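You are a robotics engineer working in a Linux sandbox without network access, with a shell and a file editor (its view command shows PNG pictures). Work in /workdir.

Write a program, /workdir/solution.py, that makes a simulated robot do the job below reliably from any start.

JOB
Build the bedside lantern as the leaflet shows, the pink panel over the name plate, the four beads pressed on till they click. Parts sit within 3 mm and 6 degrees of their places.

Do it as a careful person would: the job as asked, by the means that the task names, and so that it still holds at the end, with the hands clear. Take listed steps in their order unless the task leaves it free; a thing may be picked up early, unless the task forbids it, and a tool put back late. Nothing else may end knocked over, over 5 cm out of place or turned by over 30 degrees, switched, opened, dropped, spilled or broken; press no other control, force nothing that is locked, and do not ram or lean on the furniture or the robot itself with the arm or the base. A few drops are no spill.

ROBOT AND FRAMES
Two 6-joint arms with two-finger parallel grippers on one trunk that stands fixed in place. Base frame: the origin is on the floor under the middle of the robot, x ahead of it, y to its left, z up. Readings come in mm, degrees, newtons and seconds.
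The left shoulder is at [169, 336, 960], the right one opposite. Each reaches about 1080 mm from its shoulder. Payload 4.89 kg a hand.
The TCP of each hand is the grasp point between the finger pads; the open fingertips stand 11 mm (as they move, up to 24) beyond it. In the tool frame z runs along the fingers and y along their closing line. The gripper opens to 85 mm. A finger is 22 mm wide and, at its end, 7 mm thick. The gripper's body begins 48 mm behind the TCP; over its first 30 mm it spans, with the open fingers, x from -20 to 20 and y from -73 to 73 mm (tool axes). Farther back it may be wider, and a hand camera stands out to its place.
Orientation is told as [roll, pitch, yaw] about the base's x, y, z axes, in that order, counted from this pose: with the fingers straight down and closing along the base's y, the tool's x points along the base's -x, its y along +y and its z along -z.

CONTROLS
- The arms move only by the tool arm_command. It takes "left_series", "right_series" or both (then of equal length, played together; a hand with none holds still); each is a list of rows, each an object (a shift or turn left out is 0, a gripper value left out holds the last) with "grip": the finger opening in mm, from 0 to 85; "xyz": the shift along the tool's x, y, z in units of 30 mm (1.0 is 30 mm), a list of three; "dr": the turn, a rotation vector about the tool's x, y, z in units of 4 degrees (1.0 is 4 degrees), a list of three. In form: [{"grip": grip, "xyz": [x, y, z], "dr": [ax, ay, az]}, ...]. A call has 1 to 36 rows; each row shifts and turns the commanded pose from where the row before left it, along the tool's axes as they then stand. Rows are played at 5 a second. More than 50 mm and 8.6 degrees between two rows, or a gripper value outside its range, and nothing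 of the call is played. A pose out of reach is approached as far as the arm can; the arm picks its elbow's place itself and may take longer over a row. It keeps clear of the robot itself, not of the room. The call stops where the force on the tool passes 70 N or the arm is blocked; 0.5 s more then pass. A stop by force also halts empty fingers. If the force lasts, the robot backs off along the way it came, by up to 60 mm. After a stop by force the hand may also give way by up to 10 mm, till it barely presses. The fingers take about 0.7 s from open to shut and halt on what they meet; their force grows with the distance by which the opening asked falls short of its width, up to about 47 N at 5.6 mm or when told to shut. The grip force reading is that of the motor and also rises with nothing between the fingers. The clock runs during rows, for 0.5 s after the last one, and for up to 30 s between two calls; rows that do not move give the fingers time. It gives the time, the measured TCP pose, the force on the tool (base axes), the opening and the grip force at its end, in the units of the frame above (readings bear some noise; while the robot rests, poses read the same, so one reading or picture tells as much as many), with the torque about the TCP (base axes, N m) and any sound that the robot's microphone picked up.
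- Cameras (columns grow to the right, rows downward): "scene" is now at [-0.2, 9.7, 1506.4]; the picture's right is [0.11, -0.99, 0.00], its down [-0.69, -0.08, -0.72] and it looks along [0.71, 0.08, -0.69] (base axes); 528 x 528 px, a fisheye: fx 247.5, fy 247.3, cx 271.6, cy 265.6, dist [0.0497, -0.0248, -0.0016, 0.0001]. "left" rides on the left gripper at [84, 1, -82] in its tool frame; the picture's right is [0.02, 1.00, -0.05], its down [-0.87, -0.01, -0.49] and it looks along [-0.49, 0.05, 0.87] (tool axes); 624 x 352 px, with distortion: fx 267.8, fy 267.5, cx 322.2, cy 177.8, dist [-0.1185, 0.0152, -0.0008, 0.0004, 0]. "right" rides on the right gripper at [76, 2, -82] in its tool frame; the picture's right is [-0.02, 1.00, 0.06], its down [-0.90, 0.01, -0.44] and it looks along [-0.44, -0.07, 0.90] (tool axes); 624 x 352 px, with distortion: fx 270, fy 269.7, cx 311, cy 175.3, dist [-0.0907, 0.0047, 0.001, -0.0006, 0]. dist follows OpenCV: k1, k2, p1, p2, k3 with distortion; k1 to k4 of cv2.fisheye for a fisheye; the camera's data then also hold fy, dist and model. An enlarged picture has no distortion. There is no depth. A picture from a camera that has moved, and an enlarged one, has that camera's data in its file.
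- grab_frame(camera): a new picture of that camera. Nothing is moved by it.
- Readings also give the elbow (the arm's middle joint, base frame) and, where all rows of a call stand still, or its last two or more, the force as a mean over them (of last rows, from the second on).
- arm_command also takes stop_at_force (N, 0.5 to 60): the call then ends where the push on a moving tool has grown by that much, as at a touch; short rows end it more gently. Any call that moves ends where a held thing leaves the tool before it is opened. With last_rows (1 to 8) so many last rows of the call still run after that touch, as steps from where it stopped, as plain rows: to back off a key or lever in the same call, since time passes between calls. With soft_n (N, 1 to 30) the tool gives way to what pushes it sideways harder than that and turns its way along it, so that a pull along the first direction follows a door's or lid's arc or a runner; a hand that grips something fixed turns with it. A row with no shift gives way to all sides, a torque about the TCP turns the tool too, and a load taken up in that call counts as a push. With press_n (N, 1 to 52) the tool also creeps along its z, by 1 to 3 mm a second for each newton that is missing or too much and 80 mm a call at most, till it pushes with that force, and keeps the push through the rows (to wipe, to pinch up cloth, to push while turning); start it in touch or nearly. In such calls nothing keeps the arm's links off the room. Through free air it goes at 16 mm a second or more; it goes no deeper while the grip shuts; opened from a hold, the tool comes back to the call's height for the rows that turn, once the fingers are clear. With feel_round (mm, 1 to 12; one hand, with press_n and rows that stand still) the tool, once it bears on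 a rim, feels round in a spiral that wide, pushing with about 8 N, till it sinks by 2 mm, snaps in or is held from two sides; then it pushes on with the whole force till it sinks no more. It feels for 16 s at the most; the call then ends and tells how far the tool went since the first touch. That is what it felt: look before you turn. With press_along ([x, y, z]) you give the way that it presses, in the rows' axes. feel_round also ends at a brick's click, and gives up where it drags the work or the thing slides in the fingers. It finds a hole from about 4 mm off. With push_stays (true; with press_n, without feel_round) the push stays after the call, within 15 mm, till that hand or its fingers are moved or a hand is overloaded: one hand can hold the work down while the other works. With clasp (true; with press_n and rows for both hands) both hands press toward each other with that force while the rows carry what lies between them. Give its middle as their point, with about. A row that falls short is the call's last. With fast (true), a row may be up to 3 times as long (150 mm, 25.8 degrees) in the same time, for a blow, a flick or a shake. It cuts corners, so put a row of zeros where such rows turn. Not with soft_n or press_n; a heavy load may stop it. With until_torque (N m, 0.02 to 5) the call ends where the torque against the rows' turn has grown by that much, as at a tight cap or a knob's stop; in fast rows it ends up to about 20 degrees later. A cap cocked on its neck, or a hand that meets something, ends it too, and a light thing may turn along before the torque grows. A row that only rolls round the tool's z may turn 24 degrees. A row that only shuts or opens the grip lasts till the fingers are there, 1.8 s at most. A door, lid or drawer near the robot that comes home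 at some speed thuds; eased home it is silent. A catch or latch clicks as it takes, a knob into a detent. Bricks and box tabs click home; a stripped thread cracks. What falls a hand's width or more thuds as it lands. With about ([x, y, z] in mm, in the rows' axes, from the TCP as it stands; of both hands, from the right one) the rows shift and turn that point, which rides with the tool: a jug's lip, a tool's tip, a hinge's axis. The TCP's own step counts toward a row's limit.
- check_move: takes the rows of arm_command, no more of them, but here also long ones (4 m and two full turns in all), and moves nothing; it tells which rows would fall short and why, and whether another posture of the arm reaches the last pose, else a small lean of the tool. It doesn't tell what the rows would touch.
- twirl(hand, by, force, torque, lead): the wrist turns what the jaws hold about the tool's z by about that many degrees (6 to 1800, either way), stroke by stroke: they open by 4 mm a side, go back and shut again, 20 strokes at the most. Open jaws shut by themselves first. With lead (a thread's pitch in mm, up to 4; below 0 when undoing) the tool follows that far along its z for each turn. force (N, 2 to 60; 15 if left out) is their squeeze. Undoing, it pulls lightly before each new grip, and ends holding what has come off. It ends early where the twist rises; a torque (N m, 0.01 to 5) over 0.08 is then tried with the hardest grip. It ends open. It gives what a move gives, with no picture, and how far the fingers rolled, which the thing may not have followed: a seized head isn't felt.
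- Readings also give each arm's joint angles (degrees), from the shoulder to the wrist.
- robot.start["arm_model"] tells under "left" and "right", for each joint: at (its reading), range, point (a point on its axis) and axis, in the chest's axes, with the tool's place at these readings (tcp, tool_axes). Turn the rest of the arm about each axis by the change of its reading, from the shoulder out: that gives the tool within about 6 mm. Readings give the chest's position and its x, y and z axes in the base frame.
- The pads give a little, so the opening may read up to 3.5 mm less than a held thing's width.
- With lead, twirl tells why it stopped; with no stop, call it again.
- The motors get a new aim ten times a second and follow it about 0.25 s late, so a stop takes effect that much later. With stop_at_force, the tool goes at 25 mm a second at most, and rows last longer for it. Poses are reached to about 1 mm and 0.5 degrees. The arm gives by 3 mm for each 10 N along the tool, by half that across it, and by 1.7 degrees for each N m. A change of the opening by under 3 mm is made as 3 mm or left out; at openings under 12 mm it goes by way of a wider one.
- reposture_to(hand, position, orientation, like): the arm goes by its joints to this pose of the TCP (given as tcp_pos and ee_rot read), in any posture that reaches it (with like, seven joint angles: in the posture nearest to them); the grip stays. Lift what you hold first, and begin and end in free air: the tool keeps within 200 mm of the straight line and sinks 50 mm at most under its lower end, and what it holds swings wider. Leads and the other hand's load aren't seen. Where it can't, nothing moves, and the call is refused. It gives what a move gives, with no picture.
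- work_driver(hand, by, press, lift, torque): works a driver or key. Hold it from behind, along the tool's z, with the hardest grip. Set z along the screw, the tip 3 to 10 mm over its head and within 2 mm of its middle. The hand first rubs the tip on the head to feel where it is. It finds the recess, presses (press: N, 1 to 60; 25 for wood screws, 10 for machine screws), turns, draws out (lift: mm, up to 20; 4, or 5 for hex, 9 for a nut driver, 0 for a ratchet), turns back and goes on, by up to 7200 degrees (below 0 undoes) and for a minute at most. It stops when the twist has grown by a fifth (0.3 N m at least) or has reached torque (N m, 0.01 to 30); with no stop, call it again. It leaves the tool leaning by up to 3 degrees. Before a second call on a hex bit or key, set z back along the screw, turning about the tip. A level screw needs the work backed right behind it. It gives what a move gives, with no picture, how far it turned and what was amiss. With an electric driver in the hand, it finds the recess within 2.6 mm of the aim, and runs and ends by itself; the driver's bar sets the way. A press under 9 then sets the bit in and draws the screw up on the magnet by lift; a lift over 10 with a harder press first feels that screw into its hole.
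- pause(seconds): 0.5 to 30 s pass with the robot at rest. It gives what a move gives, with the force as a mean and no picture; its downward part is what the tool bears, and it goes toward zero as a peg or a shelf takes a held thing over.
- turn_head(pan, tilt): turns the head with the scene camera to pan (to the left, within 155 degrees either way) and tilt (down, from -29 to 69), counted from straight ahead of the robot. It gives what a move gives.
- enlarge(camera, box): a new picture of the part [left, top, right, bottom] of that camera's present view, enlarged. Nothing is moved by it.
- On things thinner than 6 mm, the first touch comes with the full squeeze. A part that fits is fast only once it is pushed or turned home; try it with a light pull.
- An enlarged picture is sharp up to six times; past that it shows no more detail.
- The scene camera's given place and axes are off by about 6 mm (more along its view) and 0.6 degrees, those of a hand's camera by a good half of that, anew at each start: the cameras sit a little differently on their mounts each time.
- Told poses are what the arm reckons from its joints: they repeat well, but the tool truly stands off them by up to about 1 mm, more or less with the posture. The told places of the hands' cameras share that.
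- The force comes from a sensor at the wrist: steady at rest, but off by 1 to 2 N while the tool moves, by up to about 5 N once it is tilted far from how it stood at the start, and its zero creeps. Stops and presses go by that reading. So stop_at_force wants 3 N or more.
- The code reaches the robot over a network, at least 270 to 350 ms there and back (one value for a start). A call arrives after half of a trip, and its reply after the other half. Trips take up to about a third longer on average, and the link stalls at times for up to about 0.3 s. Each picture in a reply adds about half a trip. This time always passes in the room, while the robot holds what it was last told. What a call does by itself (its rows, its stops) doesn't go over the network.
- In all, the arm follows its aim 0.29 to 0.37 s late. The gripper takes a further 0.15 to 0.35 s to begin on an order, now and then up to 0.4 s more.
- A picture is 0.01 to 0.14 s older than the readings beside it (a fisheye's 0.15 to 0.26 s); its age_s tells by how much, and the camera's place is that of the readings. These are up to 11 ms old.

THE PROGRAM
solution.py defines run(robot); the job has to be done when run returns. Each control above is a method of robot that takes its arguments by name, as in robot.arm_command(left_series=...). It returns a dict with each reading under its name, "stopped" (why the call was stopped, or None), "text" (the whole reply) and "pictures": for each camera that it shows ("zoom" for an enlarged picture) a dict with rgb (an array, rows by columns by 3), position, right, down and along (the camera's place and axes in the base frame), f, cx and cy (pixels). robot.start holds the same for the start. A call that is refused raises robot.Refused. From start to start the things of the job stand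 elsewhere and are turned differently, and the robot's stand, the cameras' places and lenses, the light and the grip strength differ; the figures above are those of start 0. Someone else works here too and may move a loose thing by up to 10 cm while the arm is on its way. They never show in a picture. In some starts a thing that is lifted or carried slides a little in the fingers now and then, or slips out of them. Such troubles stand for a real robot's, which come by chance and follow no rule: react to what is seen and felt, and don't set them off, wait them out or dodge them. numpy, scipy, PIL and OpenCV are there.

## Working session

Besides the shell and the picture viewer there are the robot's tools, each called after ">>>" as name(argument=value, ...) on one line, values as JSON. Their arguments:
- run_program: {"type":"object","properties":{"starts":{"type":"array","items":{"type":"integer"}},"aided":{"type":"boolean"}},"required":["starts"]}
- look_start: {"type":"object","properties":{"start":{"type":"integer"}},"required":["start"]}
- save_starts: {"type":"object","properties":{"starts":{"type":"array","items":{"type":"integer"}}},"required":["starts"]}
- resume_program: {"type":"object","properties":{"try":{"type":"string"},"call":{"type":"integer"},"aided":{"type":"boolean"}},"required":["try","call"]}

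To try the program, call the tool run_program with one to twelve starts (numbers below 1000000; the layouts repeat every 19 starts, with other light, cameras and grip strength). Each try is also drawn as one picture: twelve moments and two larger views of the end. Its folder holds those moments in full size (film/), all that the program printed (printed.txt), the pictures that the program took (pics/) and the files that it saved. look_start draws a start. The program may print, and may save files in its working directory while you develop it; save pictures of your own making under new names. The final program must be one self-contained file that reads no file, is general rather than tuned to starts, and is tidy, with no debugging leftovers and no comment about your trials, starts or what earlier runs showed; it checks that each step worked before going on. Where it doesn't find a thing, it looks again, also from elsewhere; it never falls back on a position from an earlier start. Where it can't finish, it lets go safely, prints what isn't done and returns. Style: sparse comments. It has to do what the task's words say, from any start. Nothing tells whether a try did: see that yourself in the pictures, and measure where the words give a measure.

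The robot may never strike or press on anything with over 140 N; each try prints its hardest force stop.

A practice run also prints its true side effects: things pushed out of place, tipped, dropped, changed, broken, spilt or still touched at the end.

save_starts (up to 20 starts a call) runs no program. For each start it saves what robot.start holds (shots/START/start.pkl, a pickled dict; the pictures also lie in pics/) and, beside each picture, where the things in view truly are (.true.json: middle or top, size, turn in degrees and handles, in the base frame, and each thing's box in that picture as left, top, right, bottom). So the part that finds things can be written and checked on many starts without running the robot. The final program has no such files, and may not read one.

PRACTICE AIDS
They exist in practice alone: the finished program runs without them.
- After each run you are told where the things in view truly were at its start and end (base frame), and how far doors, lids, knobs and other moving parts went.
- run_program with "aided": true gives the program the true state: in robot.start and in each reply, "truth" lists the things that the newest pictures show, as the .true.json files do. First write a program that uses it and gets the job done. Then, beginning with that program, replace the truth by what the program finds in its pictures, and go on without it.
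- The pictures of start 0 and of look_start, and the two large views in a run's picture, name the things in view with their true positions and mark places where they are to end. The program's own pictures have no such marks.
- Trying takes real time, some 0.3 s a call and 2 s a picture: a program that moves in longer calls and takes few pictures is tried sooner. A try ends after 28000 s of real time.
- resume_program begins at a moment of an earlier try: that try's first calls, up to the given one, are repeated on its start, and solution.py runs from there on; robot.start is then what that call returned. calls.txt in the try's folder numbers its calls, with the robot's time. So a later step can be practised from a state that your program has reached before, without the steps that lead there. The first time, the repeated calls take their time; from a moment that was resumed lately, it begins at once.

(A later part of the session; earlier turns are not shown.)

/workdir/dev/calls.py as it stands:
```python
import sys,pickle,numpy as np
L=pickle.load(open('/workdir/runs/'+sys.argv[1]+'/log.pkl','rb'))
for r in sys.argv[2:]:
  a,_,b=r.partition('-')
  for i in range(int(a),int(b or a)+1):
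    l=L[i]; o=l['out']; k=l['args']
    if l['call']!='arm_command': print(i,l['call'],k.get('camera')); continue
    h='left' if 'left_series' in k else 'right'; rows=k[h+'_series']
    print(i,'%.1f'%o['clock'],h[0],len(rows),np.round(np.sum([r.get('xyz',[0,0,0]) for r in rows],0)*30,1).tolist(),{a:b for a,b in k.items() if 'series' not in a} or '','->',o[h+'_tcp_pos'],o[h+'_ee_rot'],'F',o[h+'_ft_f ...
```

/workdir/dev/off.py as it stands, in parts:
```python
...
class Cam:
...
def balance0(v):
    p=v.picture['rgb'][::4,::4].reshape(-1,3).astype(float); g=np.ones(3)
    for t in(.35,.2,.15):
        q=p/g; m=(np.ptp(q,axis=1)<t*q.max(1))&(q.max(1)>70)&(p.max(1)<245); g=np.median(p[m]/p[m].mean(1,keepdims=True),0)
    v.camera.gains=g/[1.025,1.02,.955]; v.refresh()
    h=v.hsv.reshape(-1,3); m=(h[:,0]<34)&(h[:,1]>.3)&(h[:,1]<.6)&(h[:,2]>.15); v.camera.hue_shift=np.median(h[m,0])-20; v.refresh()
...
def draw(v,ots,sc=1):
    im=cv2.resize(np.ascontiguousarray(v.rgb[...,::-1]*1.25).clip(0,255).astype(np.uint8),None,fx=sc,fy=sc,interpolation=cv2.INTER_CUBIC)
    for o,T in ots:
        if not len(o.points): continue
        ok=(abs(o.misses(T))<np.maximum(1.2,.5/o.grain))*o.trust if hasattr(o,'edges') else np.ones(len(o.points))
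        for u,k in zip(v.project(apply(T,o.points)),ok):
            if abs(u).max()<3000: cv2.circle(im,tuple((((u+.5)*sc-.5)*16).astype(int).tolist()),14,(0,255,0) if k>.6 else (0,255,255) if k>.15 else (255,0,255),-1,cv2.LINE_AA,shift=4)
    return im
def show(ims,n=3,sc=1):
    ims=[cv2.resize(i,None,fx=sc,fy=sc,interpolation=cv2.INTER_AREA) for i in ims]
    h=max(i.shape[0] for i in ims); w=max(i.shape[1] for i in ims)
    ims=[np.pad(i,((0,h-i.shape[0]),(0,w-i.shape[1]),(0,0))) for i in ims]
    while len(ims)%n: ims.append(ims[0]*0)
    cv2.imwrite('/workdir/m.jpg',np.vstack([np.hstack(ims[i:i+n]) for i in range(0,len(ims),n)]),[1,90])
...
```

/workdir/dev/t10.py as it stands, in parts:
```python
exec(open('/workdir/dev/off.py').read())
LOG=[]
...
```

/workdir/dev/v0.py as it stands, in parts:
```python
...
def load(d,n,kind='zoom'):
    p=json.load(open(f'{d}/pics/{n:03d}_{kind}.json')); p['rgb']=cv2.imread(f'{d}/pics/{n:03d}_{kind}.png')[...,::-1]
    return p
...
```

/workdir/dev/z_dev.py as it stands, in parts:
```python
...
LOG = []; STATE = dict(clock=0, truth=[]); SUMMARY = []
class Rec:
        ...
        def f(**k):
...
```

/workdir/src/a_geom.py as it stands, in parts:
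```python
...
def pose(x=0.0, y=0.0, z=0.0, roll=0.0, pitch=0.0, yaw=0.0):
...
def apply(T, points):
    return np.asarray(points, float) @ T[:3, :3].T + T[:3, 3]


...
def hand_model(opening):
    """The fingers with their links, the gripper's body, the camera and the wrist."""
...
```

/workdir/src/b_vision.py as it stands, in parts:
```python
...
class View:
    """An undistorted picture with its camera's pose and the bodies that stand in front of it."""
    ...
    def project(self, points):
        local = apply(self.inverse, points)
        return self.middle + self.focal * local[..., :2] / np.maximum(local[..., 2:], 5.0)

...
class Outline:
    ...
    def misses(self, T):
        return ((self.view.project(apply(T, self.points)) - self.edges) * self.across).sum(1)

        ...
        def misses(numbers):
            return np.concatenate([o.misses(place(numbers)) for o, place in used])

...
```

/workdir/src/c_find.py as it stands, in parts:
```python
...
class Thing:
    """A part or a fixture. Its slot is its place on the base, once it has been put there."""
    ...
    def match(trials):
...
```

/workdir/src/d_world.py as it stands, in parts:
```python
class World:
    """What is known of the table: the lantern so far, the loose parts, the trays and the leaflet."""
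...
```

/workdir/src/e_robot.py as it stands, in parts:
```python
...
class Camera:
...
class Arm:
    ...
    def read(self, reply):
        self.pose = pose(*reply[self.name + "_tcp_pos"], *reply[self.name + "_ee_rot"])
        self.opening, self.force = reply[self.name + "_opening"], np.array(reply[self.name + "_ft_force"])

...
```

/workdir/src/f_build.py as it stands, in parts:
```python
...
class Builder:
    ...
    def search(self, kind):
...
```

>>> run_program(starts=[1,6,12,13,14,16], aided=true)

```text
start 1: the program ran to its end; ended at 603 s after 289 calls; force stops 0; side effects: none; picture: runs/008_start1/film.png
truly, at the start (base frame, mm): lantern base middle [646.0, 92.0, 751.0], turned 146.0 degrees; battery candle middle [588.0, 239.0, 772.0], turned 36.0 degrees; corner post middle [697.0, 419.0, 819.0], turned 95.0 degrees; corner post middle [701.0, 366.0, 819.0], turned -88.0 degrees; corner post middle [706.0, 312.0, 819.0], turned 95.0 degrees; corner post middle [711.0, 259.0, 819.0], turned -174.0 degrees; yellow lantern panel middle [705.0, -127.0, 796.0], turned -66.0 degrees; pink lantern panel middle [733.0, -235.0, 798.0], turned -69.0 degrees; green lantern panel middle [780.0, -218.0, 798.0], turned -69.0 degrees; blue lantern panel middle [741.0, -115.0, 798.0], turned -69.0 degrees; lantern roof middle [610.0, -232.0, 754.0], turned 105.0 degrees; roof bead middle [539.0, 391.0, 747.0], turned -31.0 degrees; roof bead middle [652.0, 320.0, 747.0], turned -118.0 degrees; roof bead middle [518.0, 253.0, 747.0], turned -147.0 degrees; roof bead middle [489.0, 402.0, 747.0], turned -168.0 degrees; lantern post tray middle [616.0, 331.0, 747.0], turned -85.0 degrees
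truly, at the end (base frame, mm): lantern base middle [646.0, 92.0, 751.0], turned 146.0 degrees; battery candle middle [646.0, 91.0, 797.0], turned 17.0 degrees; corner post middle [578.0, 78.0, 822.0], turned -124.0 degrees; corner post middle [659.0, 23.0, 822.0], turned 146.0 degrees; corner post middle [715.0, 105.0, 822.0], turned 146.0 degrees; corner post middle [633.0, 160.0, 822.0], turned -124.0 degrees; yellow lantern panel middle [605.0, 120.0, 821.0], turned 56.0 degrees; pink lantern panel middle [674.0, 133.0, 821.0], turned -34.0 degrees; green lantern panel middle [779.0, -218.0, 798.0], turned -69.0 degrees; blue lantern panel middle [740.0, -116.0, 798.0], turned -69.0 degrees; lantern roof middle [647.0, 92.0, 897.0], turned 146.0 degrees; roof bead middle [539.0, 390.0, 747.0], turned -31.0 degrees; roof bead middle [651.0, 320.0, 747.0], turned -118.0 degrees; roof bead middle [518.0, 253.0, 747.0], turned -147.0 degrees; roof bead middle [489.0, 402.0, 747.0], turned -168.0 degrees

































































































































































































































































































































































































































































































































































































































































































































































































































































































































































































































































































































































































































































































































































































































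


































































































































































































































































































































































































































































































































147 SETBACK green it can't be found; 153 SETBACK blue it can't be found; 211 SETBACK bead it isn't where it was seen; 215 SETBACK bead it isn't where it was seen; 219 SETBACK bead it isn't where it was seen; 227 SETBACK bead it isn't where it was seen; 231 SETBACK bead it isn't where it was seen; 235 SETBACK bead it isn't where it was seen; 242 SETBACK bead it isn't where it was seen; 246 SETBACK bead it isn't where it was seen; 250 SETBACK bead it isn't where it was seen; 257 SETBACK bead it isn't where it was seen; 261 SETBACK bead it isn't where it was seen; 265 SETBACK bead it isn't where  cpu 49

start 6: the program ran to its end; ended at 640 s after 301 calls; force stops 0; side effects: none; picture: runs/008_start6/film.png
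truly, at the start (base frame, mm): lantern base middle [590.0, -45.0, 765.0], turned 153.0 degrees; battery candle middle [671.0, 246.0, 785.0], turned 163.0 degrees; corner post middle [734.0, 296.0, 830.0], turned 73.0 degrees; corner post middle [719.0, 246.0, 830.0], turned 73.0 degrees; corner post middle [704.0, 196.0, 830.0], turned 73.0 degrees; corner post middle [689.0, 146.0, 830.0], turned 73.0 degrees; yellow lantern panel middle [650.0, -383.0, 810.0], turned -118.0 degrees; pink lantern panel middle [701.0, -290.0, 810.0], turned -118.0 degrees; blue lantern panel middle [608.0, -360.0, 810.0], turned -118.0 degrees; green lantern panel middle [658.0, -267.0, 810.0], turned -118.0 degrees; lantern roof middle [545.0, -237.0, 768.0], turned 63.0 degrees; roof bead middle [617.0, 150.0, 761.0], turned 59.0 degrees; roof bead middle [520.0, 183.0, 761.0], turned 96.0 degrees; roof bead middle [644.0, 201.0, 761.0], turned -53.0 degrees; roof bead middle [555.0, 329.0, 761.0], turned -170.0 degrees; lantern post tray middle [630.0, 246.0, 760.0], turned -107.0 degrees
truly, at the end (base frame, mm): lantern base middle [590.0, -45.0, 765.0], turned 153.0 degrees; battery candle middle [591.0, -45.0, 810.0], turned -179.0 degrees; corner post middle [611.0, -110.0, 833.0], turned 63.0 degrees; corner post middle [525.0, -66.0, 833.0], turned -117.0 degrees; corner post middle [655.0, -24.0, 833.0], turned -27.0 degrees; corner post middle [569.0, 20.0, 833.0], turned 152.0 degrees; yellow lantern panel middle [547.0, -22.0, 832.0], turned -117.0 degrees; pink lantern panel middle [612.0, -3.0, 832.0], turned 153.0 degrees; blue lantern panel middle [568.0, -88.0, 832.0], turned 153.0 degrees; green lantern panel middle [633.0, -67.0, 832.0], turned -117.0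 degrees; lantern roof middle [591.0, -45.0, 907.0], turned 153.0 degrees; roof bead middle [617.0, 150.0, 761.0], turned 59.0 degrees; roof bead middle [520.0, 183.0, 761.0], turned 96.0 degrees; roof bead middle [644.0, 201.0, 761.0], turned -53.0 degrees; roof bead middle [525.0, -66.0, 907.0], turned 170.0 degrees; pink pyjama shorts middle [566.0, -575.0, 781.0], its own corners (two of the hem, then the upper outer ends) [[551.0, -619.0, 749.0], [681.0, -623.0, 749.0], [690.0, -519.0, 753.0], [545.0, -479.0, 750.0]], the middle of its top edge [643.0, -562.0, 749.0], 18% lying open













































































































































































































































































































































































































































































































































































































































































































































































































































































































































































































































































































































































































































































































































































































































































































































































































































































































































































































































































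


























































































































119 RETRY post False -4.4; 260 SETBACK bead it isn't where it was seen; 264 SETBACK bead it isn't where it was seen; 266 SETBACK bead it isn't where it was seen; 270 SETBACK bead it isn't where it was seen; 274 SETBACK bead it isn't where it was seen; 276 SETBACK bead it isn't where it was seen; 280 SETBACK bead it isn't where it was seen; 284 SETBACK bead it isn't where it was seen; 286 SETBACK bead it isn't where it was seen; 290 SETBACK bead it isn't where it was seen; 294 SETBACK bead it isn't where it was seen; 300 SETBACK bead the fingers met something cpu 54

start 12: the program ran to its end; ended at 766 s after 356 calls; force stops 0; side effects: none; picture: runs/008_start12/film.png
truly, at the start (base frame, mm): lantern base middle [681.0, 8.0, 749.0], turned -24.0 degrees; battery candle middle [536.0, -277.0, 769.0], turned -58.0 degrees; corner post middle [732.0, -209.0, 814.0], turned 82.0 degrees; corner post middle [725.0, -260.0, 814.0], turned 82.0 degrees; corner post middle [718.0, -312.0, 814.0], turned 82.0 degrees; corner post middle [711.0, -364.0, 814.0], turned 82.0 degrees; yellow lantern panel middle [794.0, 310.0, 794.0], turned -96.0 degrees; pink lantern panel middle [735.0, 210.0, 794.0], turned -96.0 degrees; blue lantern panel middle [747.0, 315.0, 794.0], turned -96.0 degrees; green lantern panel middle [783.0, 204.0, 794.0], turned -96.0 degrees; lantern roof middle [634.0, 263.0, 752.0], turned 74.0 degrees; roof bead middle [681.0, -178.0, 745.0], turned 151.0 degrees; roof bead middle [645.0, -342.0, 745.0], turned -66.0 degrees; roof bead middle [538.0, -340.0, 745.0], turned 139.0 degrees;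 roof bead middle [583.0, -215.0, 745.0], turned 103.0 degrees; lantern post tray middle [637.0, -275.0, 744.0], turned -98.0 degrees
truly, at the end (base frame, mm): lantern base middle [681.0, 9.0, 749.0], turned -23.0 degrees; corner post middle [707.0, -54.0, 817.0], turned 67.0 degrees; corner post middle [618.0, -16.0, 817.0], turned 157.0 degrees; corner post middle [656.0, 72.0, 817.0], turned 67.0 degrees; yellow lantern panel middle [726.0, -9.0, 816.0], turned -113.0 degrees; pink lantern panel middle [663.0, -35.0, 816.0], turned 157.0 degrees; blue lantern panel middle [700.0, 54.0, 816.0], turned 158.0 degrees; green lantern panel middle [637.0, 29.0, 816.0], turned -113.0 degrees; lantern roof middle [681.0, 9.0, 891.0], turned 67.0 degrees; roof bead middle [685.0, -184.0, 745.0], turned 151.0 degrees; roof bead middle [656.0, 72.0, 891.0], turned 156.0 degrees; pink pyjama shorts middle [655.0, -593.0, 765.0], its own corners (two of the hem, then the upper outer ends) [[641.0, -637.0, 733.0], [771.0, -638.0, 733.0], [778.0, -534.0, 737.0], [632.0, -497.0, 734.0]], the middle of its top edge [732.0, -578.0, 733.0], 18% lying open
















































































































































































































































































































































































































































































































































































































































































































































































































































































































































































































































































































































































































































































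









































































































































































































































































































































































































































































































































































































































































































































































































































































84 RETRY post True 6.5; 160 RETRY blue True 3.0; 202 RETRY yellow True 5.8; 209 RETRY yellow True 5.0; 216 RETRY yellow True 4.2; 217 GAVE UP yellow; 307 RETRY bead True 3.9; 315 RETRY bead True 3.9; 323 RETRY bead True 4.0; 324 GAVE UP bead; 331 SETBACK bead it isn't where it was seen; 340 SETBACK bead the fingers met something; 347 SETBACK bead the fingers met something; 354 SETBACK bead the fingers met something cpu 56

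start 13: the program ran to its end; ended at 715 s after 324 calls; force stops 0; side effects: ln bead1 is still touched; ln roof is still touched; picture: runs/008_start13/film.png
truly, at the start (base frame, mm): lantern base middle [701.0, -56.0, 765.0], turned 86.0 degrees; battery candle middle [729.0, -321.0, 786.0], turned -69.0 degrees; corner post middle [520.0, -378.0, 835.0], turned -104.0 degrees; corner post middle [533.0, -324.0, 835.0], turned -104.0 degrees; corner post middle [547.0, -270.0, 835.0], turned -104.0 degrees; corner post middle [561.0, -217.0, 835.0], turned -104.0 degrees; yellow lantern panel middle [676.0, 155.0, 813.0], turned 85.0 degrees; pink lantern panel middle [687.0, 268.0, 813.0], turned 85.0 degrees; green lantern panel middle [636.0, 272.0, 813.0], turned 85.0 degrees; blue lantern panel middle [625.0, 160.0, 813.0], turned 85.0 degrees; lantern roof middle [798.0, 201.0, 768.0], turned 176.0 degrees; roof bead middle [621.0, -333.0, 761.0], turned 132.0 degrees; roof bead middle [725.0, -421.0, 761.0], turned 97.0 degrees; roof bead middle [590.0, -317.0, 761.0], turned -120.0 degrees; roof bead middle [636.0, -407.0, 761.0], turned 76.0 degrees; lantern post tray middle [628.0, -320.0, 760.0], turned 76.0 degrees
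truly, at the end (base frame, mm): lantern base middle [673.0, -89.0, 765.0], turned 97.0 degrees; battery candle middle [673.0, -89.0, 812.0], turned -32.0 degrees; corner post middle [616.0, -45.0, 838.0], turned -83.0 degrees; corner post middle [629.0, -146.0, 838.0], turned 97.0 degrees; corner post middle [730.0, -133.0, 838.0], turned -173.0 degrees; corner post middle [402.0, -561.0, 1018.0], turned -150.0 degrees; yellow lantern panel middle [689.0, 26.0, 767.0], turned 171.0 degrees; pink lantern panel middle [728.0, -81.0, 837.0], turned 92.0 degrees; green lantern panel middle [623.0, -96.0, 837.0], turned -82.0 degrees; blue lantern panel middle [680.0, -140.0, 837.0], turned -172.0 degrees; lantern roof middle [327.0, -541.0, 1092.0], turned 120.0 degrees; roof bead middle [258.0, -524.0, 1087.0], turned 86.0 degrees; roof bead middle [398.0, -559.0, 1096.0], turned 82.0 degrees; roof bead middle [345.0, -471.0, 1090.0], turned -172.0 degrees; roof bead middle [310.0, -612.0, 1092.0], turned -24.0 degrees; pink pyjama shorts middle [598.0, -615.0, 780.0], its own corners (two of the hem, then the upper outer ends) [[579.0, -658.0, 748.0], [708.0, -674.0, 748.0], [727.0, -571.0, 752.0], [587.0, -518.0, 749.0]], the middle of its top edge [676.0, -609.0, 748.0], 18% lying open

































































































































































































































































































































































































































































































































































































































































































































































































































































































































































































































































































































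


































































































































































































































































































































































































































































































































































































































































































































































































































































































































































































































































































































































































































































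102 RETRY post True 18.8; 107 RETRY post True 18.2; 112 RETRY post True 18.6; 113 GAVE UP post; 310 RETRY bead False -4.1; 314 LANTERN LOST; 322 SETBACK bead the lantern can't be found cpu 54

start 14: the program ran to its end; ended at 754 s after 350 calls; force stops 0; side effects: none; picture: runs/008_start14/film.png
truly, at the start (base frame, mm): lantern base middle [657.0, 89.0, 762.0], turned 115.0 degrees; battery candle middle [584.0, 264.0, 780.0], turned 147.0 degrees; corner post middle [730.0, 394.0, 822.0], turned 93.0 degrees; corner post middle [732.0, 346.0, 822.0], turned 93.0 degrees; corner post middle [735.0, 298.0, 822.0], turned 93.0 degrees; corner post middle [738.0, 250.0, 822.0], turned 93.0 degrees; yellow lantern panel middle [723.0, -145.0, 804.0], turned -75.0 degrees; pink lantern panel middle [766.0, -134.0, 804.0], turned -75.0 degrees; blue lantern panel middle [791.0, -229.0, 804.0], turned -75.0 degrees; green lantern panel middle [748.0, -240.0, 804.0], turned -75.0 degrees; lantern roof middle [638.0, -235.0, 765.0], turned 17.0 degrees; roof bead middle [562.0, 375.0, 758.0], turned 103.0 degrees; roof bead middle [594.0, 409.0, 758.0], turned -13.0 degrees; roof bead middle [649.0, 370.0, 758.0], turned -152.0 degrees; roof bead middle [622.0, 280.0, 758.0], turned 137.0 degrees; lantern panel tray middle [686.0, -206.0, 757.0], turned -75.0 degrees
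truly, at the end (base frame, mm): lantern base middle [657.0, 89.0, 762.0], turned 116.0 degrees; battery candle middle [657.0, 89.0, 803.0], turned 127.0 degrees; corner post middle [598.0, 110.0, 825.0], turned 116.0 degrees; corner post middle [636.0, 30.0, 825.0], turned -64.0 degrees; corner post middle [716.0, 69.0, 825.0], turned -154.0 degrees; corner post middle [677.0, 149.0, 825.0], turned 116.0 degrees; yellow lantern panel middle [638.0, 130.0, 824.0], turned 26.0 degrees; pink lantern panel middle [697.0, 109.0, 824.0], turned 116.0 degrees; blue lantern panel middle [616.0, 70.0, 824.0], turned 116.0 degrees; green lantern panel middle [677.0, 49.0, 824.0], turned 26.0 degrees; lantern roof middle [656.0, 90.0, 893.0], turned 26.0 degrees; roof bead middle [598.0, 110.0, 893.0], turned 83.0 degrees; roof bead middle [596.0, 407.0, 758.0], turned -19.0 degrees; roof bead middle [716.0, 69.0, 893.0], turned 174.0 degrees; roof bead middle [636.0, 30.0, 893.0], turned 73.0 degrees














































































































































































































































































































































































































































































































































































































































































































































































































































































































































































































































































































































































































































































































































































































































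






























































































































































































































































































































































































































































































































































































































































































































































































132 RETRY post True 14.4; 138 RETRY post True 5.8; 144 RETRY post True 6.6; 145 GAVE UP post; 167 RETRY blue True 3.6; 174 RETRY blue True 3.6; 199 RETRY green True 3.1; 326 SETBACK bead the fingers met something; 330 SETBACK bead it isn't where it was seen; 340 SETBACK bead the grip missed; 349 SETBACK bead the fingers met something cpu 44

start 16: the program ran to its end; ended at 828 s after 382 calls; force stops 0; side effects: none; picture: runs/008_start16/film.png
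truly, at the start (base frame, mm): lantern base middle [601.0, -131.0, 753.0], turned -73.0 degrees; battery candle middle [558.0, -398.0, 773.0], turned 163.0 degrees; corner post middle [671.0, -265.0, 817.0], turned -87.0 degrees; corner post middle [672.0, -315.0, 817.0], turned 92.0 degrees; corner post middle [674.0, -366.0, 817.0], turned 92.0 degrees; corner post middle [676.0, -416.0, 817.0], turned -178.0 degrees; yellow lantern panel middle [687.0, 177.0, 797.0], turned -94.0 degrees; pink lantern panel middle [734.0, 174.0, 797.0], turned -94.0 degrees; blue lantern panel middle [695.0, 279.0, 797.0], turned -94.0 degrees; green lantern panel middle [741.0, 276.0, 797.0], turned -94.0 degrees; lantern roof middle [587.0, 214.0, 756.0], turned -94.0 degrees; roof bead middle [601.0, -343.0, 750.0], turned 83.0 degrees; roof bead middle [645.0, -386.0, 750.0], turned -100.0 degrees; roof bead middle [499.0, -445.0, 750.0], turned -37.0 degrees; roof bead middle [601.0, -286.0, 750.0], turned -118.0 degrees; lantern post tray middle [591.0, -344.0, 749.0], turned -88.0 degrees
truly, at the end (base frame, mm): lantern base middle [600.0, -127.0, 753.0], turned -75.0 degrees; battery candle middle [602.0, -127.0, 798.0], turned -168.0 degrees; corner post middle [556.0, -142.0, 819.0], turned -166.0 degrees; corner post middle [543.0, -92.0, 820.0], turned -75.0 degrees; corner post middle [634.0, -70.0, 820.0], turned -165.0 degrees; corner post middle [657.0, -160.0, 820.0], turned -75.0 degrees; yellow lantern panel middle [613.0, -172.0, 819.0], turned 15.0 degrees; pink lantern panel middle [575.0, -319.0, 752.0], turned -4.0 degrees; blue lantern panel middle [645.0, -114.0, 819.0], turned 105.0 degrees; green lantern panel middle [589.0, -81.0, 819.0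], turned -166.0 degrees; lantern roof middle [600.0, -125.0, 891.0], turned -166.0 degrees; roof bead middle [610.0, -331.0, 750.0], turned 83.0 degrees; roof bead middle [656.0, -414.0, 750.0], turned -51.0 degrees; roof bead middle [502.0, -433.0, 750.0], turned -22.0 degrees; roof bead middle [634.0, -432.0, 750.0], turned 23.0 degrees; pink pyjama shorts middle [627.0, -621.0, 770.0], its own corners (two of the hem, then the upper outer ends) [[615.0, -666.0, 738.0], [745.0, -659.0, 738.0], [746.0, -555.0, 742.0], [598.0, -527.0, 739.0]], the middle of its top edge [702.0, -602.0, 738.0], 18% lying open























































































































































































































































































































































































































































































































































































































































































































































































































































































































































































































































































































































































































































































































































































































































































































































































































































































































































































































































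












































































































69 RETRY candle True 4.5; 74 RETRY candle True 4.7; 79 RETRY candle True 5.4; 80 GAVE UP candle; 144 RETRY post True 16.9; 149 RETRY post True 16.0; 154 RETRY post True 15.8; 155 GAVE UP post; 185 SETBACK green the part slipped out of the fingers; 239 RETRY pink True 95.2; 245 RETRY pink True 95.4; 251 RETRY pink True 95.8; 252 GAVE UP pink; 268 RETRY roof True 7.6; 282 SETBACK bead it isn't where it was seen; 290 SETBACK bead the grip missed; 296 SETBACK bead it isn't where it was seen; 300 SETBACK bead it isn't where it was seen; 309 SETBACK bead the grip missed; 317 SETBACK bead it isn't wh cpu 79
```

```bash
cd /workdir; grep -v "found\|^ *$\|lantern\|leaflet" runs/008_start6/printed.txt | head -100 | sed 's/  */ /g; s/^\([0-9]*\) [0-9]*s/\1/' | cut -c1-150 | head -96
```

```text
6 base [588. -42. 740.] 1.04 [ 2.06 0.64 2.19 -0.04] 0.9898334452015186 0.8744430482387543
18 adjust right [1.27 1.54 0. ] [ 0.03 -0.31 0.3 ] [589.29 -45.02 754.16] 1.0024 [0.93 0.99 0.97 0.92]
20 rise -7.164291074858738
29 adjust right [ 0.07 -1.58 6.59] [ 0.08 -0.17 -0.13] [589.57 -45.1 747. ] 1.0012 [0.93 0.98 0.97 0.91 0.95 0.9 0.98 0.94]
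29 plate [(-0.07366679, 180), (-0.0308808, 0), (-0.01440068, 270), (0.97644985, 90)]
31 adjust scene [ 3.18 -3.31 -7.71] [ 0.14 0.04 -0.59] [589.57 -45.1 747. ] 1.0012 [0.99]
43 adjust left [5.63 2.03 0. ] [ 0.19 -0.01 -0.31] [590.29 -45.83 750.43] 1.0038 [0.96 0.93 0.98 0.98]
45 rise -2.44367724947017
54 adjust left [5.36 0.75 3.22] [ 0.15 0.03 -0.25] [590.58 -45.46 747.98] 1.0008 [0.62 0.93 0.86 0.93 0.85 0.97 0.93 0.94]
54 plate [(-0.07741331, 180), (-0.052806526, 90), (-0.04675154, 270), (0.9258635, 0)]
56 fetch candle left cost 60 [671.72 245.09 751.07] yaw -45 lean 12
60 seen [671.91 246.32 753.19] [0. 0. 0.] 0.92 | err [0.91 0.32 0.98] tilt 0
66 held [-1.19 0.14 -0.08 -0.03 -1.41 0.01] 0.81/0.85 | err [0.24 0.27 1.08] tilt 0
66 mouth [0. 0. 0.] 0.0 | err [ 0.56 -0.41 -0.23] tilt 0
68 inserted True short 1.6 [ 0. 0. -1.5]
72 placed [-1.95 -0.11 0. ] tilt 0.0 | err [ 1.2 -1.54 -1.03] tilt 1
72 fetch post left cost 15 [719.09 245.05 753.98] yaw 74 lean 0
76 seen [719.86 245.58 756.04] [-0.05 -0.13 -0. ] 0.86 | err [ 0.68 -0.36 1.38] tilt 0
83 held [ 1.45 -0.2 -0.57 -0.13 0.67 0.02] 0.80/0.71 | err [ 0.09 -0.35 -0.09] tilt 0
83 mouth [-0. 0. 0.] 0.0 | err [ 0.09 -0.07 -0.04] tilt 0
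86 inserted True short 0.3 [0.6 0.1 0.4]
90 placed [-0. 0. 0.] tilt 0.0 | err [ 0.5 -0.36 0.32] tilt 0
90 fetch post left cost 12 [734.08 293.68 753.82] yaw -18 lean 1
94 seen [733.91 295.55 753.45] [-0.06 0.56 0. ] 0.93 | err [ 0.65 -0.37 -1.21] tilt 0
99 held [ 1. -0.17 1.32 -0.3 0.16 0.03] 0.79/0.82 | err [ 0.88 -0.07 -0.39] tilt 1
99 mouth [ 0. -0. -0.] -0.0 | err [-0.24 -1.18 -0.24] tilt 0
102 inserted True short 0.3 [ 0.8 -0.5 0.6]
106 placed [0. 0. 0.] tilt 0.3 | err [ 0.28 -0.42 0.28] tilt 0
106 fetch post left cost 13 [704.47 196.55 753.81] yaw 76 lean 1
110 seen [704.46 194.97 754.05] [-0.87 0.17 0. ] 0.86 | err [ 0.69 0.11 -0.61] tilt 0
116 held [ 0.06 0.05 -0.13 0.12 -0.69 -0. ] 0.80/0.26 | err [-0.17 -0.27 29.03] tilt 1
116 mouth [ 0. -0. 0.] -0.0 | err [ 0.43 -1.01 -0.01] tilt 0
119 inserted False short -4.4 [ 1.3 1.7 10.9]
119 RETRY post False -4.4
122 held [ 0.56 -0.46 3.9 -0.11 -0.22 0.01] 0.79/0.84 | err [ 1.27 -0.22 -0.87] tilt 1
122 mouth [-0. 0. -0.] -0.0 | err [ 0.34 -1.1 0.01] tilt 0
125 inserted True short -0.9 [0.9 0.5 0.2]
129 placed [0. 0. 0.] tilt 0.2 | err [ 0.01 -0.68 0.43] tilt 0
129 fetch post left cost 14 [689.63 145.23 753.66] yaw -16 lean 0
133 seen [688.49 145.85 754.36] [-0.07 0.45 -0. ] 0.92 | err [ 0.07 -0.06 -0.3 ] tilt 0
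138 held [ 1.02 0.22 0.15 -0.13 0.24 0.01] 0.79/0.83 | err [ 1.25 0.7 -0.55] tilt 1
138 mouth [0. 0. 0.] -0.0 | err [ 1.1 -0.75 -0.02] tilt 0
141 inserted True short -0.3 [ 0.8 -0.4 0.8]
145 placed [-0. 0. 0.] tilt 0.3 | err [ 0.79 -1.01 0.37] tilt 0
148 fetch blue right cost 6 [ 606.65 -359.53 753.06] yaw 62 lean 0
152 seen [ 610.58 -360.58 754.19] [-0.74 -2.5 0. ] 0.98 | err [0.13 0.15 0.21] tilt 3
157 held [ 0.82 0.21 -4.16 -0.25 1.69 -0.1 ] 0.60/0.88 | err [ 0.16 -0.34 0.64] tilt 0
157 mouth [ 0.03 0.4 -0. ] -0.0 | err [-1.09 -0.22 -0.4 ] tilt 0
161 inserted True short 1.0 [ 0.7 0.1 -0.1]
165 placed [-0. -0.09 0. ] tilt 0.2 | err [ 0.58 -0.3 -1.23] tilt 0
165 fetch green right cost 10 [ 656.37 -267.86 752.97] yaw 61 lean 2
170 seen [ 658.01 -270.78 755.84] [-3.13 -1.72 -0. ] 0.95 | err [-1.68 -1.72 1.8 ] tilt 3
176 held [ 1.57 0.29 -1.37 -0.11 -0.86 0.02] 0.57/0.99 | err [-0.17 -0.18 0.19] tilt 2
176 mouth [ 0.11 -0.26 0. ] -0.2 | err [-0.4 -0.53 -1.5 ] tilt 0
180 inserted True short 1.6 [-0.1 0.2 -0.7]
184 placed [0. 0.03 0. ] tilt 0.1 | err [-0.6 -0.09 -1.43] tilt 0
184 fetch yellow right cost 8 [ 651.79 -384.69 754. ] yaw 62 lean 3
188 seen [ 649.71 -386.23 752.54] [-5.25 0.48 -0. ] 0.92 | err [ 1.18 1.9 -1.66] tilt 3
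194 held [-4.55 0.22 1.74 -0.02 -3.85 0.11] 0.57/0.99 | err [ 0.12 0.7 -0.31] tilt 5
194 mouth [0.08 0.65 0.01] -0.1 | err [-0.15 -0.17 -1.62] tilt 0
198 inserted True short 1.5 [0.7 1.3 0.2]
202 placed [-0. -0.01 0. ] tilt 0.0 | err [-0.19 -0.59 -1.12] tilt 0
202 fetch pink right cost 12 [ 700.58 -291.08 754.13] yaw 61 lean 2
207 seen [ 699.81 -292.89 756.04] [-2.67 -1.91 0. ] 0.95 | err [-2.06 -1.28 1.99] tilt 3
213 held [ 0.4 0.21 -1.17 -0.04 -1.19 -0.02] 0.56/0.99 | err [-0.67 -0.13 -0.03] tilt 2
213 mouth [-0.23 0.66 -0.01] 0.1 | err [-0.05 -0.52 -1.2 ] tilt 0
217 inserted True short 1.8 [0. 0.2 0. ]
221 placed [0. 0.01 0. ] tilt 0.0 | err [-0.37 0.32 -0.68] tilt 0
221 fetch roof right cost 4 [ 544.19 -237.75 752.05] yaw -27 lean 0
226 seen [ 543.47 -236.37 751.14] [-0. 0.35 -0. ] 1.00 | err [-0.43 -0.37 -0.84] tilt 0
231 held [ 0.27 0.22 -0.36 0.07 0.03 -0.2 ] 0.70/0.89 | err [ 0.46 -0.04 -0.5 ] tilt 0
231 mouth [0.04 0.06 0. ] -0.0 | err [-0.13 -0.11 -1. ] tilt 0
234 inserted True short -1.1 [-0.3 0.6 0.1]
238 placed [0.03 0.07 0. ] tilt 0.0 | err [-0.11 -0.28 -0.41] tilt 0
238 fetch bead left cost 24 [555.55 327.25 750.8 ] yaw 0 lean 0
244 seen [557.01 328.62 750.62] [0. 0. 0.] 0.55 | err [ 2.01 -0.38 -1.12] tilt 0
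250 held [ 0.46 0.23 0.17 0.01 -0.09 0. ] 0.61/0.39 | err [ 2.32 -0.57 -0.45] tilt 0
250 mouth [0. 0. 0.] -0.0 | err [ 0.67 -0.15 -1.66] tilt 0
253 inserted True short 1.0 [ 0. -0.4 1.2]
254 says ['heard: snap']
254 pressed 0 short -1.8 [-3.1 2.1 37.7]
258 placed [ 0.08 -0.57 0. ] tilt 0.0 | err [ 0.97 -0.15 -0.63] tilt 0
258 fetch bead left cost 31 [643.89 200.41 750.33] yaw -15 lean 0
260 SETBACK bead it isn't where it was seen
260 fetch bead left cost 33 [520.05 180.58 750.93] yaw 75 lean 0
264 seen [521.2 183.33 750.46] [0. 0. 0.] 0.39 | err [ 1.2 0.33 -1.28] tilt 0
264 SETBACK bead it isn't where it was seen
264 fetch bead left cost 32 [645.57 202.43 750.19] yaw -15 lean 0
266 SETBACK bead it isn't where it was seen
266 fetch bead left cost 50 [618.32 148.49 750.03] yaw 75 lean 0
270 seen [618.09 151.61 749.41] [0. 0. 0.] 0.42 | err [ 1.09 1.61 -2.33] tilt 0
270 SETBACK bead it isn't where it was seen
270 fetch bead left cost 29 [520.68 182.5 750.17] yaw 75 lean 0
274 seen [521.24 183.59 750.4 ] [0. 0. 0.] 0.36 | err [ 1.24 0.59 -1.34] tilt 0
274 SETBACK bead it isn't where it was seen
274 fetch bead left cost 31 [645.72 202.41 750.02] yaw -15 lean 0
```

```bash
cd /workdir && python3 dev/calls.py 008_start6 112-119 250-255; cat >> dev/z_dev.py <<'E'
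import sys
_frame = Camera.frame
def frame(self, *a, **k):
    v = _frame(self, *a, **k); v.log = LOG[-1]; b = STATE.get('b'); w = b and b.world
    v.log['cam'] = (self.correction.copy(), self.gains.copy(), self.hue_shift); v.log['ov'] = []
    if w:
        d = lambda t: t and dict(kind=t.kind, size=t.size, pose=t.pose.copy(), slot=t.slot, sure=t.sure)
        v.log['world'] = dict(base=d(w.base), held=d(w.held), level=w.level, in_hand=getattr(b, 'in_hand', None), **{n: [d(t) for t in getattr(w, n)] for n in ('fitted', 'loose', 'fixtures')})
    return v
Camera.frame = frame
_init = Builder.__init__
def init(self, r): _init(self, r); STATE['b'] = self
Builder.__init__ = init
_fit = fit
def fit(items, *a, **k):
    x, O = _fit(items, *a, **k)
    if sys._getframe(2).f_code.co_name != 'discover':
        for o, it in zip(O, items):
            if len(o.points) and hasattr(o, 'edges') and hasattr(o.view, 'log'):
                T = it[2](x); o.view.log['ov'].append(np.c_[o.view.project(apply(T, o.points)), (abs(o.misses(T)) < np.maximum(1.2, .5 / o.grain)) * o.trust].astype(np.float32))
    return x, O
E
cat >> dev/off.py <<'E'
import re
class Run:
    def __init__(s,d):
        s.d='/workdir/runs/'+d; s.L=pickle.load(open(s.d+'/log.pkl','rb')); s.txt=open(s.d+'/printed.txt').read()
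        fs=sorted(glob.glob(s.d+'/pics/*_zoom.png'),key=lambda f:int(f.split('/')[-1].split('_')[0]))
        s.files=dict(zip([i for i,l in enumerate(s.L) if l['call']=='enlarge'],fs)); s.cams={}
    def at(s,pat): return [int(m.split()[0]) for m in s.txt.split('\n') if re.search(pat,m) and re.match(r'\d+ \d+s',m)]
    def pic(s,i):
        p=dict(s.L[i]['out']['pictures']['zoom']); p['rgb']=cv2.imread(s.files[i])[...,::-1]; return p
    def view(s,i):
        l=s.L[i]; n=l['args']['camera']; c=Cam()
        if 'cam' in l: c.correction,c.gains,c.hue_shift=l['cam']
        else:
            if n not in s.cams:
                m=re.findall(r'adjust %s \[(.*?)\] \[(.*?)\]'%n,s.txt)[-1]; c.correction=pose(*map(float,m[0].split()),*map(float,m[1].split()))
                balance0(View(s.pic([j for j in s.files if s.L[j]['args']['camera']==n][n=='scene']),c)); s.cams[n]=c
            c=s.cams[n]
        v=View(s.pic(i),c); v.name=n; v.truth=[t for t in l['out'].get('truth',[]) if 'size' in t]; v.log=l
        if n!='scene':
            r=[x['out'] for x in s.L[:i] if 'clock' in x['out']][-1]; v.H=pose(*r[n+'_tcp_pos'],*r[n+'_ee_rot']); v.op=r[n+'_opening']; v.blockers=[(hand_model(v.op)[:7],v.H)]
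        return v
    @property
    def size(s): return float(re.findall(r'adjust .*\] (\d\.\d{4}) ',s.txt)[-1])
    def world(s,i):
        w=s.L[i]['world']
        def T(d):
            if not d: return None
            t=Thing(d['kind'],d['size'],d['pose'].copy(),d['slot']); t.sure=d['sure']; return t
        W=World(T(w['base'])); W.held=T(w['held']); W.in_hand=w['in_hand']
        for n in('fitted','loose','fixtures'): setattr(W,n,[T(d) for d in w[n]])
        return W
E
cat > ov.py <<'E'
exec(open('/workdir/dev/off.py').read())
# ov.py ncols scale run call call ... run call ...
ims=[]
for a in sys.argv[3:]:
    if '_' in a: R=Run(a); name=a; continue
    i=max(j for j in R.files if j<=int(a)); v=R.view(i); im=draw(v,[])
    for P in v.log.get('ov',[]):
        for x,y,k in P:
            if max(abs(x),abs(y))<3000: cv2.circle(im,(int(x*16),int(y*16)),13,(0,255,0) if k>.6 else (0,255,255) if k>.15 else (255,0,255),-1,cv2.LINE_AA,shift=4)
    cv2.putText(im,name[4:]+' %d'%i,(3,14),0,.5,(255,255,0),1); ims.append(im)
show(ims,int(sys.argv[1]),float(sys.argv[2]))
E
cat > lg.sh <<'E'
#!/bin/bash
# lg.sh run from to [exclude]
awk -v a=$2 -v b=$3 '$1>=a && $1<=b && $2 ~ /s$/' /workdir/runs/$1/printed.txt | grep -v "${4:- found }" | sed 's/  */ /g; s/^\([0-9]*\) [0-9]*s/\1/; s/\[ /[/g; s/ \]/]/g' | cut -c1-${W:-170}
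E
chmod +x lg.sh; ./lg.sh 008_start13 90 108; echo; ./lg.sh 008_start14 120 145; echo; ./lg.sh 008_start16 56 75;  ./lg.sh 008_start16 130 150; ./lg.sh 008_start16 176 190; python3 ov.py 3 .9 008_start6 116 250 264 008_start13 100 008_start14 129 008_start16 66 142 188 008_start1 142
```

```text
112 243.9 l 2 [0, 0, 0]  -> [705.0, 197.9, 879.0] [-0.4, 1.2, 72.9] F [0.4, -0.3, 0.2] op 18.0 
113 245.6 l 4 [0.6, 0.0, -30.0]  -> [704.8, 197.0, 909.0] [-0.4, 1.2, 72.9] F [0.4, 0.0, 0.0] op 18.0 
114 253.2 l 24 [117.7, -173.2, -26.2]  -> [678.5, -36.5, 937.1] [0.2, 0.1, -26.6] F [0.2, -0.1, -0.4] op 18.0 
115 254.8 l 3 [1.2, -0.6, -0.9]  -> [676.6, -36.5, 937.8] [0.2, 0.1, -27.1] F [0.7, -0.5, -0.3] op 18.0 
116 enlarge left
117 257.7 l 7 [23.7, 0.5, 32.6]  -> [656.1, -25.1, 910.3] [-0.2, 0.6, -27.0] F [-0.1, 0.9, 9.7] op 18.0 
118 260.4 l 9 [0.4, -0.4, 15.1] {'stop_at_force': 5} -> [656.0, -25.1, 895.3] [0.0, 0.6, -27.0] F [1.0, 1.2, 10.4] op 18.0 
119 263.4 l 10 [0.3, -0.3, 17.1] {'stop_at_force': 5} -> [655.6, -24.9, 878.8] [0.0, 0.5, -27.0] F [1.3, 1.7, 10.9] op 18.0 
250 enlarge left
251 535.5 l 5 [7.3, 0.7, 11.2]  -> [526.7, -66.5, 937.6] [-0.4, -0.1, -27.3] F [-0.2, -0.3, -0.1] op 17.7 
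252 537.8 l 6 [0.0, -0.1, 10.0] {'stop_at_force': 5} -> [526.7, -66.7, 928.1] [0.1, 0.1, -26.8] F [0.0, -0.5, 0.2] op 17.7 
253 539.6 l 6 [0.1, 0.0, 10.0] {'stop_at_force': 5} -> [526.8, -66.7, 924.1] [0.1, 0.1, -26.8] F [0.0, -0.4, 1.2] op 17.7 stopped in row 5 (
254 542.9 l 12 [0.2, -0.1, 21.0] {'stop_at_force': 52} -> [527.3, -67.1, 921.3] [0.0, -0.3, -26.8] F [-3.1, 2.1, 37.7] op 17.1 
255 enlarge left
90 lantern 0.87 [0.03 0.14 0.15 0. 0. -0.] ba0.3/1.00 ca0.7/0.88 po0.9/0.73
90 placed [-0. 0. 0.] tilt 0.1 | err [-0.44 0.36 -0.42] tilt 0
90 fetch post right cost 3 [533.11 -325.34 754.07] yaw 75 lean 1
94 seen [532.86 -323.93 753.34] [-0.23 0.36 -0.] 0.90 | err [0.36 0.39 -1.68] tilt 0
100 held [-0.22 -0.27 0.47 0.38 1.71 -0.04] 0.81/0.78 | err [-0.39 0.98 -0.17] tilt 0
100 lantern 0.99 [-0.08 -0.95 0.03 0. 0. -0.08] ba0.4/0.99 ca0.2/1.00
100 mouth [0. 0. 0.] 0.0 | err [0.12 0.08 -0.08] tilt 0
102 inserted True short 18.8 [-0.5 -0.2 0.5]
102 RETRY post True 18.8
105 held [-0.03 -0.05 -0.24 0.05 0.02 -0.] 0.80/0.81 | err [-0.34 1.38 -0.96] tilt 2
105 lantern 0.99 [0.06 -0.09 0.02 0. 0. -0.02] ba0.4/1.00 ca0.2/1.00
105 mouth [0. 0. 0.] 0.0 | err [0.22 0.12 -0.06] tilt 0
107 inserted True short 18.2 [-0.6 0.1 0.7]
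107 RETRY post True 18.2

121 lantern 0.82 [0.5 0.37 0.14 0. 0. -0.03] ba0.4/0.97 ca0.7/0.91 po0.9/0.58
121 placed [0. 0. 0.] tilt 0.4 | err [-0.56 -0.38 -0.59] tilt 0
121 fetch post left cost 13 [737.52 251.56 752.18] yaw 1 lean 1
125 seen [736.86 250.02 751.86] [0.25 0.48 0.] 0.92 | err [-0.57 -0.28 -0.82] tilt 0
130 held [1.67 -0.26 -0.04 0.56 0.03 -0.07] 0.83/0.78 | err [1.08 0.21 -1.64] tilt 1
130 lantern 0.90 [0.33 1.06 -0.51 0. 0. -0.04] ba0.3/0.99 ca0.5/1.00 po0.9/0.80
130 mouth [-0. 0. 0.] -0.0 | err [-1.92 0.34 -1.1] tilt 0
132 inserted True short 14.4 [0.1 -0.2 0.6]
132 RETRY post True 14.4
135 held [-0.09 -0.37 -0.11 -0.02 0.22 -0.01] 0.86/0.81 | err [0.77 -0.39 -2.05] tilt 1
135 lantern 0.89 [-0.08 0.16 -0.28 0. 0. 0.02] ba0.3/0.99 ca0.6/1.00 po0.9/0.78
135 mouth [-0. 0. 0.] 0.0 | err [-2.03 0.2 -1.38] tilt 0
138 inserted True short 5.8 [1. 0. -1.8]
138 RETRY post True 5.8
141 held [0.08 0.3 -0.22 -0.05 0.11 -0.01] 0.78/0.80 | err [1.06 -0.31 -1.77] tilt 1
141 lantern 0.91 [0.14 0.29 -0.17 0. 0. 0.11] ba0.3/0.99 ca0.6/1.00 po0.9/0.81
141 mouth [-0. 0. -0.] -0.0 | err [-2.35 0.21 -1.55] tilt 0
144 inserted True short 6.6 [1.1 -0.3 -2.]
144 RETRY post True 6.6
145 GAVE UP post

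58 fetch candle right cost 1 [558.01 -397.84 741.8] yaw -15 lean 0
62 seen [557.92 -397.9 742.67] [0. 0. 0.] 0.99 | err [-0.08 0.1 1.39] tilt 0
67 held [-1.62 -0.26 1.37 0.02 -1.99 -0.] 0.82/0.91 | err [-1.73 -1.04 2.77] tilt 0
67 lantern 0.97 [0.71 -0.13 -0.33 0. 0. -0.44] ba0.7/0.98
67 mouth [0. 0. 0.] 0.0 | err [0.7 -0.27 1.28] tilt 0
69 inserted True short 4.5 [0.3 0.4 -2.]
69 RETRY candle True 4.5
72 held [-0.09 0.24 -0.21 0.04 -0.18 -0.] 0.82/0.91 | err [-1.57 -1.08 3.41] tilt 2
72 lantern 0.97 [0.04 1.22 -0.07 0. 0. -0.06] ba0.6/0.98
72 mouth [-0. -0. 0.] 0.0 | err [-0.12 0.03 1.21] tilt 0
74 inserted True short 4.7 [0. 0. -2.6]
74 RETRY candle True 4.7
132 lantern 0.81 [-0.34 -0.49 -0.12 0. 0. 0.08] ba0.2/0.99 ca0.7/0.83 po0.9/0.76 po0.9/0.73
132 placed [0. 0. 0.] tilt 0.2 | err [-0.47 -0.19 -0.21] tilt 0
132 fetch post right cost 10 [670.97 -266. 744.45] yaw 3 lean 0
136 seen [670.69 -264.73 743.73] [0.06 0.47 -0.] 0.82 | err [0.28 0.19 -0.38] tilt 0
142 held [-0.72 -0.11 -2.12 -0.03 0.76 -0.01] 0.79/0.87 | err [-0.45 0.82 0.2] tilt 1
142 lantern 0.89 [0.34 0.9 0.19 0. 0. -0.2] ba0.3/0.99 ca0.4/0.79 po0.9/0.84
142 mouth [0. 0. 0.] 0.0 | err [0.55 -0.51 0.73] tilt 0
144 inserted True short 16.9 [0.4 0.4 1.1]
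144 RETRY post True 16.9
147 held [1.21 0.11 -0.87 -0.01 0.55 -0.01] 0.79/0.83 | err [-0.22 0.14 -0.46] tilt 2
147 lantern 0.90 [-0.1 0.19 0.08 0. 0. -0.01] ba0.3/1.00 ca0.3/0.91 po0.9/0.82
147 mouth [0. 0. 0.] -0.0 | err [0.7 -0.36 0.81] tilt 0
149 inserted True short 16.0 [0.5 0.4 1.1]
149 RETRY post True 16.0
178 lantern 0.65 [0.22 0.26 -0.15 0. 0. 0.02] ba0.4/0.89 ca0.8/0.88 po0.9/0.76 po0.9/0.54 po0.9/0.73 po0.9/0.08 bl0.4/1.00
178 placed [0. 0.07 0.] tilt 0.1 | err [0.77 0.25 -0.07] tilt 0
178 fetch green left cost 16 [742.76 275.47 743.63] yaw 85 lean 3
182 seen [742.73 277.45 744.99] [0.58 -2.53 0.] 0.99 | err [-0.66 0.9 2.21] tilt 3
185 says ['stopped in row 4 (left hand): the held thing left the tool; the commanded pose is now the measured one']
185 SETBACK green the part slipped out of the fingers
187 fetch green left cost 16 [736.4 276.22 743.39] yaw 85 lean 3
```

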